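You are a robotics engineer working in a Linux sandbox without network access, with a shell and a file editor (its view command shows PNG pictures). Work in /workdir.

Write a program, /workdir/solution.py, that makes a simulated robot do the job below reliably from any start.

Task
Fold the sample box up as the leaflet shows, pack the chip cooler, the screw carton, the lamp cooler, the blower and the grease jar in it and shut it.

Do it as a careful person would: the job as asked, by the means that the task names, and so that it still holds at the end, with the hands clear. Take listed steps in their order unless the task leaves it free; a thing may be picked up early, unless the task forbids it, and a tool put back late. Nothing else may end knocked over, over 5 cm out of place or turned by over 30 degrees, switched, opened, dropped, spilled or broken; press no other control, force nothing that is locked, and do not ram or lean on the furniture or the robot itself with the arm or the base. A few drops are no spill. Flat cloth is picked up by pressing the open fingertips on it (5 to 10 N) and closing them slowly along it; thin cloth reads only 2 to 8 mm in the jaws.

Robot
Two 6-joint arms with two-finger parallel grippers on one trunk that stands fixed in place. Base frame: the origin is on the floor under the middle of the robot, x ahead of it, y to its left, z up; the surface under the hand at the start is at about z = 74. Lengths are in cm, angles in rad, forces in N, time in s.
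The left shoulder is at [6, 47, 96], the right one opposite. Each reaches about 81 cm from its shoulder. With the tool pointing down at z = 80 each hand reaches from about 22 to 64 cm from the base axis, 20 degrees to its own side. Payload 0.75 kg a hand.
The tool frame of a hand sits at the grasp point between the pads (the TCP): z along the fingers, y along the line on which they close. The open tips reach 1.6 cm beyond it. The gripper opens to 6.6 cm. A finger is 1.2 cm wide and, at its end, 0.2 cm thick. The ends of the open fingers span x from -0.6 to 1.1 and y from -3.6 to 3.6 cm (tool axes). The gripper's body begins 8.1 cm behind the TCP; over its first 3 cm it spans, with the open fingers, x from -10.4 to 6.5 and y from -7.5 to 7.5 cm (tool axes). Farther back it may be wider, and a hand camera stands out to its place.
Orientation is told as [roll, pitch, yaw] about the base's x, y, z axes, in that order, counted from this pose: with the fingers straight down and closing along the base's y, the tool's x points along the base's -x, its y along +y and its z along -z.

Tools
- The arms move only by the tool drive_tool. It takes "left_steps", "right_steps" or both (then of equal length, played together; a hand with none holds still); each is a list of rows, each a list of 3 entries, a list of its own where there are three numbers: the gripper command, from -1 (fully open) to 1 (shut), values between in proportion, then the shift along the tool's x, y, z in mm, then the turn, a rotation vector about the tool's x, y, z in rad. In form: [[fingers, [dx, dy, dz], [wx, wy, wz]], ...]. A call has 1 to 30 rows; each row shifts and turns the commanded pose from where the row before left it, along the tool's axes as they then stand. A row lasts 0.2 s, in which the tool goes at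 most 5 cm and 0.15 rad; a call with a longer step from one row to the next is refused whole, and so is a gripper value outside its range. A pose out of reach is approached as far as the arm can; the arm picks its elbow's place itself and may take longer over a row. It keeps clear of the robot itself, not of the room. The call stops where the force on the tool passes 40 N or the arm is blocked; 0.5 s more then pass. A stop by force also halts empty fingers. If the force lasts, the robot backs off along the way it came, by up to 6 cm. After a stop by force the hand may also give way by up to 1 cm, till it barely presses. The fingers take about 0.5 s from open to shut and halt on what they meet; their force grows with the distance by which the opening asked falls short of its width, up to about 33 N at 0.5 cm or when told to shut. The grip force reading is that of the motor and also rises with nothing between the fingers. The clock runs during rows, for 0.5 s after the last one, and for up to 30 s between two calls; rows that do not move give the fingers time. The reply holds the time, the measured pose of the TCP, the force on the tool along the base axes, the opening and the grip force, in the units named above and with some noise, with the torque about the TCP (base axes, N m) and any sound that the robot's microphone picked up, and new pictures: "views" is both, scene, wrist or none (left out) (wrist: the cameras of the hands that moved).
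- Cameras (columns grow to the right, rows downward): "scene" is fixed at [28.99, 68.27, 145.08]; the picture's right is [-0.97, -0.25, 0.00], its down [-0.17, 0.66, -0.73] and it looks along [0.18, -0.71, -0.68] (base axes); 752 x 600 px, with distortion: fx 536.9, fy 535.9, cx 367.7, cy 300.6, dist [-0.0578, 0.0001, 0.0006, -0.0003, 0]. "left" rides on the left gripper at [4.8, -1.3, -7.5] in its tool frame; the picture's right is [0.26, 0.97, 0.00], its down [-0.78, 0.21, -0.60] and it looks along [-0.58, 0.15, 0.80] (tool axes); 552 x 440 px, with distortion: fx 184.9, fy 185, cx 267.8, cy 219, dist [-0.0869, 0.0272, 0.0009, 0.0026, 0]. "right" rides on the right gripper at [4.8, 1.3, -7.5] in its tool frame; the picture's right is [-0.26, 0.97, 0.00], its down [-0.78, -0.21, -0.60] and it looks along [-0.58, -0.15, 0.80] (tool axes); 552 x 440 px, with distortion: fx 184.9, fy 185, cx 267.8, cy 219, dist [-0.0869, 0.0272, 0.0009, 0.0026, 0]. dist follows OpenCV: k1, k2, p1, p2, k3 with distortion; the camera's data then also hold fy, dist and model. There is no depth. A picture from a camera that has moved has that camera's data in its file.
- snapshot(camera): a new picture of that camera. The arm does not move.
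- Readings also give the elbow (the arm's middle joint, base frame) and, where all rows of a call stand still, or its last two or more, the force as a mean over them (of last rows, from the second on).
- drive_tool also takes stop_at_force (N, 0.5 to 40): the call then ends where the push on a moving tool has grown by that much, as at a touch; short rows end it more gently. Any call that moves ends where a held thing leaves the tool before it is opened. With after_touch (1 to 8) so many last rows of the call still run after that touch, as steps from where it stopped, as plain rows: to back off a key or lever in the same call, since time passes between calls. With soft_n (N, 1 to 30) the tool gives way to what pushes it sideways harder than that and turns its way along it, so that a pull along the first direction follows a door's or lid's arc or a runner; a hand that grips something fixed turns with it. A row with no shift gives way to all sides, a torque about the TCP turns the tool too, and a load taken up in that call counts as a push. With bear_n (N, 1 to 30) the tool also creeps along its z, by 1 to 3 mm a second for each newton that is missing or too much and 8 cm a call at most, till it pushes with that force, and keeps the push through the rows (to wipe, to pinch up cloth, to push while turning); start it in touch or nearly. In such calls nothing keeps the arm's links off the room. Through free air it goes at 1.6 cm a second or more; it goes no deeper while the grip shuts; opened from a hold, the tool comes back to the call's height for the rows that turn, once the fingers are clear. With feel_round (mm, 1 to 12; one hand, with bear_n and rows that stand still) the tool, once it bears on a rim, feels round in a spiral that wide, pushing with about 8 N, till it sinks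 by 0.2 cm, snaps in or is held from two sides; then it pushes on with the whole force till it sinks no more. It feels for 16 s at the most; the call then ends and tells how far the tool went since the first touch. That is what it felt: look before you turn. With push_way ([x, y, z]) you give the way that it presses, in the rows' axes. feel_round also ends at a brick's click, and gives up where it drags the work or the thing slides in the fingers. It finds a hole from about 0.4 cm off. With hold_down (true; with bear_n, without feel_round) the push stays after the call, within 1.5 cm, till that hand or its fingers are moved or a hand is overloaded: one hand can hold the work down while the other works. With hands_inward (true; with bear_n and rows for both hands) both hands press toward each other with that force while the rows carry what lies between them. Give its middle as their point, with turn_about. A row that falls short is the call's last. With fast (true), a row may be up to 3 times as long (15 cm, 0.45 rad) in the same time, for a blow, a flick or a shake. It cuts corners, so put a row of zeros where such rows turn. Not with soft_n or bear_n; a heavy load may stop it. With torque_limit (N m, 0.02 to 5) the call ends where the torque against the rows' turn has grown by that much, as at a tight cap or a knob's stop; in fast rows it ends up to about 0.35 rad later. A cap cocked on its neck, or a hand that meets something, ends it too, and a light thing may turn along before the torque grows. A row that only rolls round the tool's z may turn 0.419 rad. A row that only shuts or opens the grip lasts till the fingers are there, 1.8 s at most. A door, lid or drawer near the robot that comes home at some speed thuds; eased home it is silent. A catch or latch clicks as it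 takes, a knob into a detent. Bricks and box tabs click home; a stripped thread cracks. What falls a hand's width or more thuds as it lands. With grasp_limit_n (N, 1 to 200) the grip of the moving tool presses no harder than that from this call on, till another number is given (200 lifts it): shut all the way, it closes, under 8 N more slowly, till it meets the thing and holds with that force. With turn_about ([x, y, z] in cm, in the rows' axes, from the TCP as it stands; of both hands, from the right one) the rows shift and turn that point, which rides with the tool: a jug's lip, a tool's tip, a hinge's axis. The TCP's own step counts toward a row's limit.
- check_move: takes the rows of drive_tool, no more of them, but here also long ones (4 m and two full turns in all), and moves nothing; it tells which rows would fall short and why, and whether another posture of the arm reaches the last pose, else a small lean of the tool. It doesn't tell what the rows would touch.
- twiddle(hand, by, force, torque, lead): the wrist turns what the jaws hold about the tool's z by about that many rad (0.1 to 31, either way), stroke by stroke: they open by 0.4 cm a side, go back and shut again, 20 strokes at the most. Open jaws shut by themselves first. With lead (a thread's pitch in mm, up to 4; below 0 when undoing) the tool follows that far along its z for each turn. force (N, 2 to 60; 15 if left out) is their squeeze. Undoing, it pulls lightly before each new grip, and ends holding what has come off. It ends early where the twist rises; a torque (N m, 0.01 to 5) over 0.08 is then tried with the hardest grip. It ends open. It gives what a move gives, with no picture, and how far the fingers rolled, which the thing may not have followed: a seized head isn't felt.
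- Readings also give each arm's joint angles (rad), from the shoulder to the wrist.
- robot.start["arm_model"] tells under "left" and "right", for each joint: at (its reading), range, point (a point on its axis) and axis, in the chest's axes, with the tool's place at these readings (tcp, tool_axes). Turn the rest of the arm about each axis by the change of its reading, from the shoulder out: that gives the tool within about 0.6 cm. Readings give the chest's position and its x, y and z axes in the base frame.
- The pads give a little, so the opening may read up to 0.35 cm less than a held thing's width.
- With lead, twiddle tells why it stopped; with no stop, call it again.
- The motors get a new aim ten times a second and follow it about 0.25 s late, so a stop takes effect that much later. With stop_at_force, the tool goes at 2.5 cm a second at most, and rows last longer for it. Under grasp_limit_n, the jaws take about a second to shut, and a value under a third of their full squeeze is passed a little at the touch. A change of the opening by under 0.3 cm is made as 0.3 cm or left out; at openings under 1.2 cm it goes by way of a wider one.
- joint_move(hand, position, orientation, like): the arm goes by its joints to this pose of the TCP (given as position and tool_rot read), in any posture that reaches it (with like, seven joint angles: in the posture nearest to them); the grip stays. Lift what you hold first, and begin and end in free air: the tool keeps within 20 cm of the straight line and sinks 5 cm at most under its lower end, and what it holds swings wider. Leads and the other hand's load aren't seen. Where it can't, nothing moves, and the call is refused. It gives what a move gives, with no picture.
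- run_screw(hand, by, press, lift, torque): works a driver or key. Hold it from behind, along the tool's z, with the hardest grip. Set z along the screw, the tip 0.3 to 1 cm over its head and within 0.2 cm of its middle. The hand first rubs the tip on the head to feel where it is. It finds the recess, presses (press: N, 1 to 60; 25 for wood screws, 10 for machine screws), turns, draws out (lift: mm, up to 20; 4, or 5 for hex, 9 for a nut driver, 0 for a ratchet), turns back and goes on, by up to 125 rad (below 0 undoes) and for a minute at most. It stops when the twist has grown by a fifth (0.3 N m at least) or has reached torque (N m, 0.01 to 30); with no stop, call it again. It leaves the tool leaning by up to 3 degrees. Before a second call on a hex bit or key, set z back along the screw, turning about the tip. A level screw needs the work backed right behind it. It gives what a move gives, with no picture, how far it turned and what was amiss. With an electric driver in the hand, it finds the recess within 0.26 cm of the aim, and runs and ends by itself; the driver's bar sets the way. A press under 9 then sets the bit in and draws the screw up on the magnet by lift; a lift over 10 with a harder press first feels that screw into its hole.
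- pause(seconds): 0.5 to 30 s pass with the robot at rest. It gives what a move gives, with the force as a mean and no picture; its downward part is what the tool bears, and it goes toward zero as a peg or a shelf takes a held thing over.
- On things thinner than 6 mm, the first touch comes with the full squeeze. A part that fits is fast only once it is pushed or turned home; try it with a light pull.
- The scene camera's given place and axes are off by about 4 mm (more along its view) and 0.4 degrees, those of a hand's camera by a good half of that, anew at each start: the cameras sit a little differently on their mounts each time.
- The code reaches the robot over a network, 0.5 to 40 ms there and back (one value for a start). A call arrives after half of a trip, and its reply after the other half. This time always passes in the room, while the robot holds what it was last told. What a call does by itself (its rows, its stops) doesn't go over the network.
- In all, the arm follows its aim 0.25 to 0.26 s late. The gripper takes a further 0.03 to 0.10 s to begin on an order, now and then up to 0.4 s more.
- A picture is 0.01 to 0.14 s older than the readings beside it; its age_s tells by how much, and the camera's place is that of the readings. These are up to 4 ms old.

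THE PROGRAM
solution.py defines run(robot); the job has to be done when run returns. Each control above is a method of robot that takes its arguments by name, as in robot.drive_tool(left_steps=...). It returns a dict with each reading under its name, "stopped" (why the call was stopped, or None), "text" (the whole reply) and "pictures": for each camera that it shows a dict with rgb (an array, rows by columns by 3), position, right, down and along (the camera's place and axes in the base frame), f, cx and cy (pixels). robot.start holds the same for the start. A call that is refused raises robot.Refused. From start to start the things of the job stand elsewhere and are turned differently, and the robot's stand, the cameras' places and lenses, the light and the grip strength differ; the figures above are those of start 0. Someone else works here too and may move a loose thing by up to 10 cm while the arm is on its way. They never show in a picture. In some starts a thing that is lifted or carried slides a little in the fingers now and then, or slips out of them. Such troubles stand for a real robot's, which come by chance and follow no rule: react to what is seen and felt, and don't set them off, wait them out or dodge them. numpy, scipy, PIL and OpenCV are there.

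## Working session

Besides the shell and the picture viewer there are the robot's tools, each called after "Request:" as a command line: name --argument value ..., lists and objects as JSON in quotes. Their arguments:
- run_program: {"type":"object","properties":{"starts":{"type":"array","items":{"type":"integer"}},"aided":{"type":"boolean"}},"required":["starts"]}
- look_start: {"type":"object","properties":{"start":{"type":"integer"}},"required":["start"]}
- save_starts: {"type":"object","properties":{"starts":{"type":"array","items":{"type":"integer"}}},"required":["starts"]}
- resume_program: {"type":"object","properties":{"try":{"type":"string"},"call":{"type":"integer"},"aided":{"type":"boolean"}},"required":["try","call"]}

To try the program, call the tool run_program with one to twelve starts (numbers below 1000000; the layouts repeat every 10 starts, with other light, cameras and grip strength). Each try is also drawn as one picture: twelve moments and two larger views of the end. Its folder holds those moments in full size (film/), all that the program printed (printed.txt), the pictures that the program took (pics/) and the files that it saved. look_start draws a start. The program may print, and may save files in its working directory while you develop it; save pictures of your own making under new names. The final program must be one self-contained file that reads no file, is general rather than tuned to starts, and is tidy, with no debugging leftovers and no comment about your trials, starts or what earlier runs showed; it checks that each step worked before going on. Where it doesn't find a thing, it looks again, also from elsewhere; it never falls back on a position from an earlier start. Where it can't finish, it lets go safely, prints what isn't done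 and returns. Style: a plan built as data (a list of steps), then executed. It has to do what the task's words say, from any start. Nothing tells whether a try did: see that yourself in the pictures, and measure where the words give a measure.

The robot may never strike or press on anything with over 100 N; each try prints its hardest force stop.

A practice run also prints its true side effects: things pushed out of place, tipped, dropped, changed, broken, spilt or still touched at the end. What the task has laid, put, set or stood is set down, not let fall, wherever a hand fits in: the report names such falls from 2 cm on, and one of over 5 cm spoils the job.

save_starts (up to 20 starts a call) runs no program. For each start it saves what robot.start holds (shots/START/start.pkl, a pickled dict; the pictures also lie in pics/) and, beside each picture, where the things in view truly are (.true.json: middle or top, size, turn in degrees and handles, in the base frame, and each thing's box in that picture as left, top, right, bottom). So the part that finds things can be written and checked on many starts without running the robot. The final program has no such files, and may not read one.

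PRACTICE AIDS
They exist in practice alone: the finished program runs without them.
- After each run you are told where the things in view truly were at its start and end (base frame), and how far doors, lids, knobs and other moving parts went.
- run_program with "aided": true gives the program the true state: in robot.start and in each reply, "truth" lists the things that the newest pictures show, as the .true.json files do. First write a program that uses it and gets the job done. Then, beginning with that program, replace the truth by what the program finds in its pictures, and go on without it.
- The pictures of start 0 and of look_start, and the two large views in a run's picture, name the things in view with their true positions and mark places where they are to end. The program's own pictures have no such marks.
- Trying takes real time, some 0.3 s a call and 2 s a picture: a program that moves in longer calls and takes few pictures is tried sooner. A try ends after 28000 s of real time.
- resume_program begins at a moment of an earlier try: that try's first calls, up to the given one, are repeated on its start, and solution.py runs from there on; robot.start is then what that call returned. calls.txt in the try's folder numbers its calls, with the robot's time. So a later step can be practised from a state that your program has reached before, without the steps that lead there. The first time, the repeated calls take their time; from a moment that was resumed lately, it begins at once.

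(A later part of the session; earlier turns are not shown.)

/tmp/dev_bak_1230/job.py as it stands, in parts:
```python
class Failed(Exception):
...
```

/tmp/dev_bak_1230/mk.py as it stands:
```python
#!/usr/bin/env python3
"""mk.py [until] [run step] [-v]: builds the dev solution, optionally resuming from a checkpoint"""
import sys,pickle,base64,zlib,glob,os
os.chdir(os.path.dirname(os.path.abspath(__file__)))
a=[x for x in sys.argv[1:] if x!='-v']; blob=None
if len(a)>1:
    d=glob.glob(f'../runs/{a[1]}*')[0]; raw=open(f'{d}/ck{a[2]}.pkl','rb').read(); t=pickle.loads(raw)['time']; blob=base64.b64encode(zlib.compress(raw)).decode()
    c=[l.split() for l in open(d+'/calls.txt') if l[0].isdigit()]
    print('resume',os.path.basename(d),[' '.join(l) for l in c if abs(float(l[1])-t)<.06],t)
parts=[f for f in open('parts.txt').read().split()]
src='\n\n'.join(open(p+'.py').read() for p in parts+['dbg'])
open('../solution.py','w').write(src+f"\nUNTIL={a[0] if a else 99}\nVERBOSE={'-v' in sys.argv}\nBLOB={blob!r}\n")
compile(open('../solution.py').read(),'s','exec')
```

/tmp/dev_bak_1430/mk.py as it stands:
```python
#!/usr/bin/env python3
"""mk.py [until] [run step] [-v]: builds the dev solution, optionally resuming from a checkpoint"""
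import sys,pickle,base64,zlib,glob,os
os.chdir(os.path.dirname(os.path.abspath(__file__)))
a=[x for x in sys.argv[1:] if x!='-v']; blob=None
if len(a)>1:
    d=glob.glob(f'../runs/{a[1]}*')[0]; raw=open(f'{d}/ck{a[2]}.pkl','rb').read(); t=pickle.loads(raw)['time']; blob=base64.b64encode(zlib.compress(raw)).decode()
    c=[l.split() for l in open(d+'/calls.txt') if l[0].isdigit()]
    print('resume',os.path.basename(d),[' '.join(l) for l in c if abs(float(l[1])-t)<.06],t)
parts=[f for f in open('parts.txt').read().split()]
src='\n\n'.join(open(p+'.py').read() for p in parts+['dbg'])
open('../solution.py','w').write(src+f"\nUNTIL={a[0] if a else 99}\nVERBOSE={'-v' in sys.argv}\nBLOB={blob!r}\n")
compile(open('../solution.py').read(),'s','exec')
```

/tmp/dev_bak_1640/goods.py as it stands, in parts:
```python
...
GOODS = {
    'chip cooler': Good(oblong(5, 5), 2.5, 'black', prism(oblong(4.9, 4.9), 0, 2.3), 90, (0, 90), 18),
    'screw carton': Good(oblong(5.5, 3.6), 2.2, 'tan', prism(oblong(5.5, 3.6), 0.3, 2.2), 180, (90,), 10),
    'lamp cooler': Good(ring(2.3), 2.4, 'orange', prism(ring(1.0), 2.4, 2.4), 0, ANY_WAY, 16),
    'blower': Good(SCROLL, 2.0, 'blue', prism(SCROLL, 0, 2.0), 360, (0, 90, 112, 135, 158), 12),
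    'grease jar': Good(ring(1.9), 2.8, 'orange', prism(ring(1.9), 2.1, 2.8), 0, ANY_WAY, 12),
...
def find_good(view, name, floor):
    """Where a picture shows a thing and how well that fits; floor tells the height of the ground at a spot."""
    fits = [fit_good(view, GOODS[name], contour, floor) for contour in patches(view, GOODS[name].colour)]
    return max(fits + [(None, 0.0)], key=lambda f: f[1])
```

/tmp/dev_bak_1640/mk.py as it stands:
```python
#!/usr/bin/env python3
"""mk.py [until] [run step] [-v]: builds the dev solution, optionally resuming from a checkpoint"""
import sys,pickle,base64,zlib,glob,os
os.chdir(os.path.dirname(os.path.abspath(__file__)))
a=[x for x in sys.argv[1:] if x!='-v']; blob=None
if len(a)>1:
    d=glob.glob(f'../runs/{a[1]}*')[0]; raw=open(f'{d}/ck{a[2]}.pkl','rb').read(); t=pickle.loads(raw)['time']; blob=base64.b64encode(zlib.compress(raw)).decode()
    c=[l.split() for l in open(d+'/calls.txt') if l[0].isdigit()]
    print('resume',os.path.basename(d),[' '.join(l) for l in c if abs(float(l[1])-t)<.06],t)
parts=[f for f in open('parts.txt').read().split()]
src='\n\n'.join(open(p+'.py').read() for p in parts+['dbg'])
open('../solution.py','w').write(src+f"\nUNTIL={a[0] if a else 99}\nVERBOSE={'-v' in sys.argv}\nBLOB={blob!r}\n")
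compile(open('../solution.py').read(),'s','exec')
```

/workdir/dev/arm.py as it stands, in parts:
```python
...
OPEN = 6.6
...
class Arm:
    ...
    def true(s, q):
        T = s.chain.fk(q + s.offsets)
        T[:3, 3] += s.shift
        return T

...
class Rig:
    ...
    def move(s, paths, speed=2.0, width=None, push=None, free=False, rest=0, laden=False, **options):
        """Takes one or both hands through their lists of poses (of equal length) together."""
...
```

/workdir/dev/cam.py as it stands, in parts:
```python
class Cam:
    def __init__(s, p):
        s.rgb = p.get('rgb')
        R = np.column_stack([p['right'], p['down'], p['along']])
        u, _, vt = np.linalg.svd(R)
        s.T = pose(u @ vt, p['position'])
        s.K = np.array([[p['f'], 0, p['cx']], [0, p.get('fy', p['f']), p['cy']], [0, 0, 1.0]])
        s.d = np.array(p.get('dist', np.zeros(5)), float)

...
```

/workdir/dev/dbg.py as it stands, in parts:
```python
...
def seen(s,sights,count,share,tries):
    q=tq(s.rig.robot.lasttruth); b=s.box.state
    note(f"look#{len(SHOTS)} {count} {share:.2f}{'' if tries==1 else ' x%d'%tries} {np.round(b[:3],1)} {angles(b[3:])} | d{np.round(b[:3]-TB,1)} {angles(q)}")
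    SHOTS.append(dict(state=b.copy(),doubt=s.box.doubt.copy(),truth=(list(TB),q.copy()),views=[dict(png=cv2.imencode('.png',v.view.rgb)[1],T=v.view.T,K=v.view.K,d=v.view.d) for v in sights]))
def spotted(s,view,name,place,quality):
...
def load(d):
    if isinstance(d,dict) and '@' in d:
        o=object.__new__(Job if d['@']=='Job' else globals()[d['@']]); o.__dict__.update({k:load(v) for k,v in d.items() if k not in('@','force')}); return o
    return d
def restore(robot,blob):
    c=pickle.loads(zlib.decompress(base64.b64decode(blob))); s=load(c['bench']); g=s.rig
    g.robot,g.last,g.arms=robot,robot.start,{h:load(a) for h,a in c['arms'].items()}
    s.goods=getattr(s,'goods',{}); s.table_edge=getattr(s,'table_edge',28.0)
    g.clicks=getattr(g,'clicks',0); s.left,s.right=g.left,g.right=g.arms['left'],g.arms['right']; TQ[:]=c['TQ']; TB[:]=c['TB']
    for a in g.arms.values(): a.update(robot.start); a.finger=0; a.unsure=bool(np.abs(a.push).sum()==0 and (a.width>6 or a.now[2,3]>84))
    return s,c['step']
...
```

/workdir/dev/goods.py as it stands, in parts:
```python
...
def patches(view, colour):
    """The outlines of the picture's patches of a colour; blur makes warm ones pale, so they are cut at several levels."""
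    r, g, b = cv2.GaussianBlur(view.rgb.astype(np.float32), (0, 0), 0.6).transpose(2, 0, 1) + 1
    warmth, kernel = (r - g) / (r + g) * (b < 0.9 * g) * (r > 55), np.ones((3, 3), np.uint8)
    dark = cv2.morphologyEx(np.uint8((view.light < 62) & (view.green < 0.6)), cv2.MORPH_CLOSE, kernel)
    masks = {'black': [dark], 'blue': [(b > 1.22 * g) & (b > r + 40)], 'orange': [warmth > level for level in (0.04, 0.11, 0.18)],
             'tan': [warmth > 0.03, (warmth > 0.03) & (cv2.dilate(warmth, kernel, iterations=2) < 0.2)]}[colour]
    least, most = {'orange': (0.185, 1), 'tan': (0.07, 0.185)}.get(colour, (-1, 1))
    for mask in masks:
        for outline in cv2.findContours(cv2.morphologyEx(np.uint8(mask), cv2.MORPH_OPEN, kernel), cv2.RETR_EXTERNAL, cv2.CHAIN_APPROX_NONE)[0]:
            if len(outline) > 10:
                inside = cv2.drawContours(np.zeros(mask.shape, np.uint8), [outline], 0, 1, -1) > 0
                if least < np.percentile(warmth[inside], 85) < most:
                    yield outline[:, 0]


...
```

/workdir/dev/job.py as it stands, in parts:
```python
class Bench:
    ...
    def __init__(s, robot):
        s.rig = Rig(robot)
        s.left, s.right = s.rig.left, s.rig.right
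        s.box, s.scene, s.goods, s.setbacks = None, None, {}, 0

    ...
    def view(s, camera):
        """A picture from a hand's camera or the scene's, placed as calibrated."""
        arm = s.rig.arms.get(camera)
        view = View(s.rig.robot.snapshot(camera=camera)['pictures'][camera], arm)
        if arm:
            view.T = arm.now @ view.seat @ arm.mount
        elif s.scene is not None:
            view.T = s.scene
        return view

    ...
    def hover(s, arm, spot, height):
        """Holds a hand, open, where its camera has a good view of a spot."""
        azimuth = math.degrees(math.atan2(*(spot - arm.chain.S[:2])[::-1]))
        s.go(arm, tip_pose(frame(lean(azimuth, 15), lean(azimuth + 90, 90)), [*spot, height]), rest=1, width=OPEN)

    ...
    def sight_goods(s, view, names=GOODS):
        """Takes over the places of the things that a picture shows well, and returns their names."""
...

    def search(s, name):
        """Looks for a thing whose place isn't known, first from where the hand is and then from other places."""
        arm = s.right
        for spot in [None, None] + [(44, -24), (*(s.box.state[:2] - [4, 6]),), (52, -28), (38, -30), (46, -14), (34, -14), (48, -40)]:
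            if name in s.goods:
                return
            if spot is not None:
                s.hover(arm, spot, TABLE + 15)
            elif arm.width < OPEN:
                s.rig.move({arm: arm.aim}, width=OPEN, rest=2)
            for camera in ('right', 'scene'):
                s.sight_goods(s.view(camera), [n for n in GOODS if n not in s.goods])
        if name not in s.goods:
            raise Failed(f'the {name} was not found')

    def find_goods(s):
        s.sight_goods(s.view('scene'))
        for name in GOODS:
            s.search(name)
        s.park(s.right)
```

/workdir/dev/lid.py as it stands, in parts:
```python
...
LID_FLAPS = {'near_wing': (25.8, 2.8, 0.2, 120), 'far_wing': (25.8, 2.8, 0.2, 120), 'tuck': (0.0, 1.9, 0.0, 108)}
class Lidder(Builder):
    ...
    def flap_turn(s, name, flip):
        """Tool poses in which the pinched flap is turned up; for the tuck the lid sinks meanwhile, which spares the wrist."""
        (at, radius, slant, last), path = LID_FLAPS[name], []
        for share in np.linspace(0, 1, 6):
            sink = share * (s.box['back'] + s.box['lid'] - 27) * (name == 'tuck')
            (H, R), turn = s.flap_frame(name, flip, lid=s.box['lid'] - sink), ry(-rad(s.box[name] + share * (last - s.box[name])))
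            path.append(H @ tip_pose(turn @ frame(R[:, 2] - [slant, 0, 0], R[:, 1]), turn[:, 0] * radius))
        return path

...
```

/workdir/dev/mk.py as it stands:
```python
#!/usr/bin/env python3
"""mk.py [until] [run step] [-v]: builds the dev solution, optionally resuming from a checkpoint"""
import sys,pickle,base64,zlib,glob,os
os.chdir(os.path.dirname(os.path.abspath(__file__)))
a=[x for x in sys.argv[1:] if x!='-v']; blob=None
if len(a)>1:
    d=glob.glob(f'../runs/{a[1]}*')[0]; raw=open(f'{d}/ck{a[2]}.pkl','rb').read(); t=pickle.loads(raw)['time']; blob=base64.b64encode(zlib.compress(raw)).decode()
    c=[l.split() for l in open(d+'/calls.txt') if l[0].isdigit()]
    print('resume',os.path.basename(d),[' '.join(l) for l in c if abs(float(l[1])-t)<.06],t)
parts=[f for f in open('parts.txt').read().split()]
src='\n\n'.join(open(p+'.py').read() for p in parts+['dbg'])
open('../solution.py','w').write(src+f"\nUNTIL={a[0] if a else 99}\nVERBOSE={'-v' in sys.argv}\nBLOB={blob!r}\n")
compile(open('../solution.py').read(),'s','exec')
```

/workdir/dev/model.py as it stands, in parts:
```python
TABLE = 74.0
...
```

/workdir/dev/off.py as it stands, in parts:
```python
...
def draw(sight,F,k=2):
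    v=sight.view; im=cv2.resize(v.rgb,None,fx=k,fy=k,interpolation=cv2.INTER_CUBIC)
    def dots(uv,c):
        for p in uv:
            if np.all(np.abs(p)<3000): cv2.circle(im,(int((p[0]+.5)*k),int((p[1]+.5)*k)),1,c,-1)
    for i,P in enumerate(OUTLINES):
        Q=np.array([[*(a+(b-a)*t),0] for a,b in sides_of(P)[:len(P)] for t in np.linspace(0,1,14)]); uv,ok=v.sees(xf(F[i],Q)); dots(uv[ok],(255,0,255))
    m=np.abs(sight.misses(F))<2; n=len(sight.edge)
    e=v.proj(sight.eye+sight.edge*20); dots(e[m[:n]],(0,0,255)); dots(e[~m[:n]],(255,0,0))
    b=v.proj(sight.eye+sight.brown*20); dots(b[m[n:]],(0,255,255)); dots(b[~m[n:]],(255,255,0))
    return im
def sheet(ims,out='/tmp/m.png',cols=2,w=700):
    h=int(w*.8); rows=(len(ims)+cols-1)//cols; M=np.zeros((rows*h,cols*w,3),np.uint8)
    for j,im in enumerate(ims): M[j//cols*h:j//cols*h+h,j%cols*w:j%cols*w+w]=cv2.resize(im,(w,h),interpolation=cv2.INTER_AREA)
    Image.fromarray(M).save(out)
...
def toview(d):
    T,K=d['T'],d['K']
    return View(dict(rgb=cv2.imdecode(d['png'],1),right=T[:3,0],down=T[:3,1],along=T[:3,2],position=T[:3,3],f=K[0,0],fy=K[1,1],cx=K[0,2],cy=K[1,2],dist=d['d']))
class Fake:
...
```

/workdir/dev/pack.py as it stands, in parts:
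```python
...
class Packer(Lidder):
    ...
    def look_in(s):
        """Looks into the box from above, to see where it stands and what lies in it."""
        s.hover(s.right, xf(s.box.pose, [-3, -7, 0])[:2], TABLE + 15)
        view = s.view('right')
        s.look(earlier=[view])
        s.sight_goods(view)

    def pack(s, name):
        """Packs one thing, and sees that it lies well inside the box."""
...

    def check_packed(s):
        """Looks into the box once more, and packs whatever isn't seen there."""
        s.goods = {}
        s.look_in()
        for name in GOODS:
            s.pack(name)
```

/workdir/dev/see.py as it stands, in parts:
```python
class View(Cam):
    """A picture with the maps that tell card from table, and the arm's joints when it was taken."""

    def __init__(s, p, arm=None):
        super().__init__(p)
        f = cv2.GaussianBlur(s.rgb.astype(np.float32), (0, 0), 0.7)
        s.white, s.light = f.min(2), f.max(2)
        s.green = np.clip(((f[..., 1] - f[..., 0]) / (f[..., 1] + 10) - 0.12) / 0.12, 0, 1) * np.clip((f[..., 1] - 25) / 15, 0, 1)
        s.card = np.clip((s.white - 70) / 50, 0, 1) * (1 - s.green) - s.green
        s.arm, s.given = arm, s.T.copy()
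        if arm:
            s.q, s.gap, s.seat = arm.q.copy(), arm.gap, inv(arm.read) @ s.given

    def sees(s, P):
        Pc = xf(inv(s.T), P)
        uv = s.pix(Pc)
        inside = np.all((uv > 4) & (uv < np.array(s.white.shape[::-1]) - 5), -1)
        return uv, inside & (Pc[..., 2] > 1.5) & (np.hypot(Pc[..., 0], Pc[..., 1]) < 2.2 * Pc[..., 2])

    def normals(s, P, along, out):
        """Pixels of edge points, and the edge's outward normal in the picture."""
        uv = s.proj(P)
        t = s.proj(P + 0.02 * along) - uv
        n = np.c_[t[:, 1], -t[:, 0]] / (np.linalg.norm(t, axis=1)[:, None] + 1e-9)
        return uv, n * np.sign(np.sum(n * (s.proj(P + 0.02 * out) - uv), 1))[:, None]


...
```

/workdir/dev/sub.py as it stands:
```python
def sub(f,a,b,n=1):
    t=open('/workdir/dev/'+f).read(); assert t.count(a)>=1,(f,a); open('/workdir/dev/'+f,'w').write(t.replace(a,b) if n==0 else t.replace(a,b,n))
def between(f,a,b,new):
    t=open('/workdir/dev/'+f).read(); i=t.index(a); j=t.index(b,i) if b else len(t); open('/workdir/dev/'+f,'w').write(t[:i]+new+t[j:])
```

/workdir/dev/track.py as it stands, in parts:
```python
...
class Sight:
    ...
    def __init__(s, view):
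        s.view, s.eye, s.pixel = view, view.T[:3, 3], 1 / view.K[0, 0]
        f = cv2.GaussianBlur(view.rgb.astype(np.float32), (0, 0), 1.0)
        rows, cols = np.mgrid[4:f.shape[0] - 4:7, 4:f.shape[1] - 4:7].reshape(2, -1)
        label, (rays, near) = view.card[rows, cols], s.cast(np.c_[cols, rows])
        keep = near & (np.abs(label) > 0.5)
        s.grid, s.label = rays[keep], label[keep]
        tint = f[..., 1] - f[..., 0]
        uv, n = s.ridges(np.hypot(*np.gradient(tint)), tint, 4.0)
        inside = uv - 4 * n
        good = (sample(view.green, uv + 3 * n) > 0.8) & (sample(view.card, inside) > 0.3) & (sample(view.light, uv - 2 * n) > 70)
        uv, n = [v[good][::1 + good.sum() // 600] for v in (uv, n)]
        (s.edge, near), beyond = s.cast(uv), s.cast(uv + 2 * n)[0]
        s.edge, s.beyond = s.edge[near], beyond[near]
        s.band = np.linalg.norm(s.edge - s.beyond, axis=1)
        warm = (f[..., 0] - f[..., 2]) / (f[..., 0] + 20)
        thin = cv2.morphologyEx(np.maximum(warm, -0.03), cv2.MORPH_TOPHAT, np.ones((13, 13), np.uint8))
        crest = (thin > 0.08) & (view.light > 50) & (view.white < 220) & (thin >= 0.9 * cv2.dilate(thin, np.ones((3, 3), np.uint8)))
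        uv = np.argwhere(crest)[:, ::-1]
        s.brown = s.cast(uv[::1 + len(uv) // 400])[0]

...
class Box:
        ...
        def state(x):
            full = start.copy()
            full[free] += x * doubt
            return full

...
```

```bash
cd /workdir/dev; python3 - <<'E'
from sub import *
sub('cam.py', "        s.rgb = p.get('rgb')\n", "")
sub('see.py', '''class View(Cam):
    """A picture with the maps that tell card from table, and the arm's joints when it was taken."""

    def __init__(s, p, arm=None):
        super().__init__(p)
        f = cv2.GaussianBlur(s.rgb.astype(np.float32), (0, 0), 0.7)
''', '''TABLE_GREEN = np.array([74, 152, 130])


def balance(rgb):
    """The gains for a camera's red, green and blue that give the table its usual colour."""
    P = rgb[::4, ::4].reshape(-1, 3).astype(float)
    P = P[(P[:, 1] > 1.5 * P[:, 0]) & (P[:, 1] > P[:, 2])]
    return TABLE_GREEN / np.median(P[P[:, 1] > 0.75 * np.percentile(P[:, 1], 95)], 0)


class View(Cam):
    """A picture with the maps that tell card from table, and the arm's joints when it was taken."""

    def __init__(s, p, gains, arm=None):
        super().__init__(p)
        s.rgb = np.float32(p['rgb'] * gains)
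        f = cv2.GaussianBlur(s.rgb, (0, 0), 0.7)
''')
sub('track.py', "view.rgb.astype(np.float32)", "view.rgb")
sub('goods.py', "view.rgb.astype(np.float32)", "view.rgb")
sub('goods.py', "    dark = cv2.morphologyEx(np.uint8((view.light < 62) & (view.green < 0.6)), cv2.MORPH_CLOSE, kernel)\n    masks = {'black': [dark],", "    dark = [cv2.morphologyEx(np.uint8((view.light < level) & (view.green < 0.6)), cv2.MORPH_CLOSE, kernel) for level in (46, 62)]\n    masks = {'black': dark,")
sub('job.py', "['pictures'][camera], arm)", "['pictures'][camera], s.gains[camera], arm)")
sub('job.py', "        s.box, s.scene, s.goods,", "        s.gains = {camera: balance(picture['rgb']) for camera, picture in robot.start['pictures'].items()}\n        s.box, s.scene, s.goods,")
between('job.py', "    def search(s, name):", "    def find_goods(s):", '''    def search(s, name):
        """Looks for a thing whose place isn't known, from where the hand is and then from elsewhere; returns whether it is found."""
        arm, box = s.right, s.box.state[:2]
        for spot in [None, None, (44, -24), box - [4, 6], (52, -28), (38, -30), box + [2, -3], (46, -14), (34, -14), (48, -40)]:
            if name in s.goods:
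                break
            if spot is not None:
                s.hover(arm, spot, TABLE + 15)
            elif arm.width < OPEN:
                s.rig.move({arm: arm.aim}, width=OPEN, rest=2)
            for camera in ('right', 'scene'):
                s.sight_goods(s.view(camera), [n for n in GOODS if n not in s.goods])
        return name in s.goods

''')
sub('pack.py', "            s.search(name)\n", "            if not s.search(name):\n                raise Failed(f'the {name} was not found')\n")
between('pack.py', "    def check_packed(s):", None, '''    def check_packed(s):
        """Looks into the box once more; what isn't seen there is looked for elsewhere, and packed if it is found."""
        s.goods = {}
        s.look_in()
        for name in GOODS:
            if s.search(name):
                s.pack(name)
            else:
                print(f'The {name} was seen in the box when it had been packed, but not in the last check.')
''')
sub('dbg.py', "s.table_edge=getattr(s,'table_edge',28.0)", "s.gains=getattr(s,'gains',dict(scene=1.0,left=1.0,right=1.0))")
sub('dbg.py', "cv2.imencode('.png',v.view.rgb)", "cv2.imencode('.png',np.uint8(np.clip(v.view.rgb,0,255)))")
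sub('off.py', "dist=d['d']))", "dist=d['d']),1.0)")
sub('off.py', "im=cv2.resize(v.rgb,", "im=cv2.resize(np.uint8(np.clip(v.rgb,0,255)),")
sub('off.py', "cv2.resize(im,(w,h),interpolation=cv2.INTER_AREA)", "np.clip(cv2.resize(im,(w,h),interpolation=cv2.INTER_AREA),0,255)")
sub('lid.py', "(at, radius, slant, last), path = LID_FLAPS[name], []", "(_, radius, slant, last), path = LID_FLAPS[name], []")
E
sed -i "s|return View(p)|c=name.split('_')[1]; return View(p,balance(np.array(Image.open(f'{rundir(run)}/pics/000_{c}.png').convert('RGB'))))|" /tmp/a2.py
python3 /tmp/a2.py 115_start41 'chip cooler' 433_right 480_right 498_right 505_right 508_right 517_right 2>&1 | sed 's/(None, 0.0),* *//g; s/array//g'
cat > /tmp/l3.py <<'E'
import sys; sys.path.insert(0,'/workdir/dev')
from off import *
ks=sorted(int(os.path.basename(d)) for d in glob.glob('/workdir/shots/*'))
import collections; R=collections.defaultdict(list)
for k in ks:
    st=Fake(k).start
    for c in ('scene','right'):
        p=st['pictures'][c]; v=View(p,balance(p['rgb'])); T=json.load(open(f'/workdir/shots/{k}/pics/000_{c}.true.json')); T=T if isinstance(T,list) else T['things']
        for t in T:
            if t['name'] in GOODS:
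                pl,q=find_good(v,t['name'],lambda p:74); R[c,t['name']].append((k,q,99 if pl is None else np.hypot(*(pl[:2]-t['centre'][:2]))))
for key in sorted(R):
    a=np.array(R[key]); print(key,len(a),'q',np.percentile(a[:,1],[0,5,50]),'found',np.sum(a[:,1]>.7),'err max of found',a[a[:,1]>.7,2].max().round(1), 'false',a[(a[:,1]>.6)&(a[:,2]>3.5)].tolist())
E
python3 /tmp/l3.py
```

```text
433_right [(([37.3, -4.4, 74. ,  1. ]), 0.8), (([28.6, 11.8, 74. ,  8. ]), 0.35), (([37.2, -4.5, 74. ,  1. ]), 0.88), ]
480_right [(([37.3, -4.4, 74. ,  3. ]), 0.82), (([37.2, -4.5, 74. ,  3. ]), 0.88), ]
498_right [(([37.3, -4.3, 74. ,  1. ]), 0.83), (([37.2, -4.5, 74. ,  2. ]), 0.87), ]
505_right [(([37.1, -4.1, 74. , 67. ]), 0.65), (([ 37. ,  -3.9,  74. , -23. ]), 0.73), ]
508_right [(([27.7, 12.5, 74. ,  7. ]), 0.4), (([37.4, -4.4, 74. ,  3. ]), 0.87), (([27.8, 12.5, 74. ,  6. ]), 0.41), (([37.3, -4.4, 74. ,  1. ]), 0.83), ]
517_right [(([37.1, -4.6, 74. , 17. ]), 0.83), (([37. , -4.4, 74. , 13. ]), 0.86)]
('right', 'blower') 80 q [0. 0. 0.] found 22 err max of found 2.7 false []
('right', 'chip cooler') 80 q [0.   0.47 0.83] found 74 err max of found 2.2 false []
('right', 'grease jar') 80 q [0.37 0.9  0.94] found 79 err max of found 3.1 false []
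('right', 'lamp cooler') 80 q [0.   0.46 0.9 ] found 61 err max of found 2.2 false []
('right', 'screw carton') 80 q [0.   0.79 0.87] found 78 err max of found 2.3 false []
('scene', 'blower') 80 q [0.   0.31 0.95] found 72 err max of found 3.7 false [[104.0, 0.9276235120365901, 3.736115803735869]]
('scene', 'chip cooler') 80 q [0.   0.   0.83] found 62 err max of found 36.7 false [[7.0, 0.6951947017118391, 38.957856454347294], [12.0, 0.6317554892118519, 25.612514752317026], [13.0, 0.6099550981117926, 18.411185913944102], [16.0, 0.6361190639941301, 22.0503893921322], [41.0, 0.8111030039642028, 20.415718022325336], [116.0, 0.6926071135324152, 44.343535554898466], [118.0, 0.6260539094079363, 22.183771964247438], [120.0, 0.6386611409896338, 35.813471521565674], [130.0, 0.7460410709669164, 36.73806153007517], [135.0, 0.6324839108736007, 35.742796734238205], [142.0, 0.6904403790812759, 16.72720487575716], [147.0, 0.6604763563390492, 39.67030687852218]]
('scene', 'grease jar') 80 q [0.   0.   0.89] found 61 err max of found 3.6 false [[104.0, 0.8721615958687443, 3.578614662977005]]
('scene', 'lamp cooler') 80 q [0.33 0.61 0.86] found 72 err max of found 12.9 false [[16.0, 0.690522262087972, 15.875416791256681], [19.0, 0.7024938531480415, 12.907565024663516]]
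('scene', 'screw carton') 80 q [0.   0.   0.76] found 50 err max of found 3.5 false [[104.0, 0.9001076174413016, 3.529804997576897]]
```

```bash
cd /workdir/dev; ./mk.py 99
```

```text
(no output)
```

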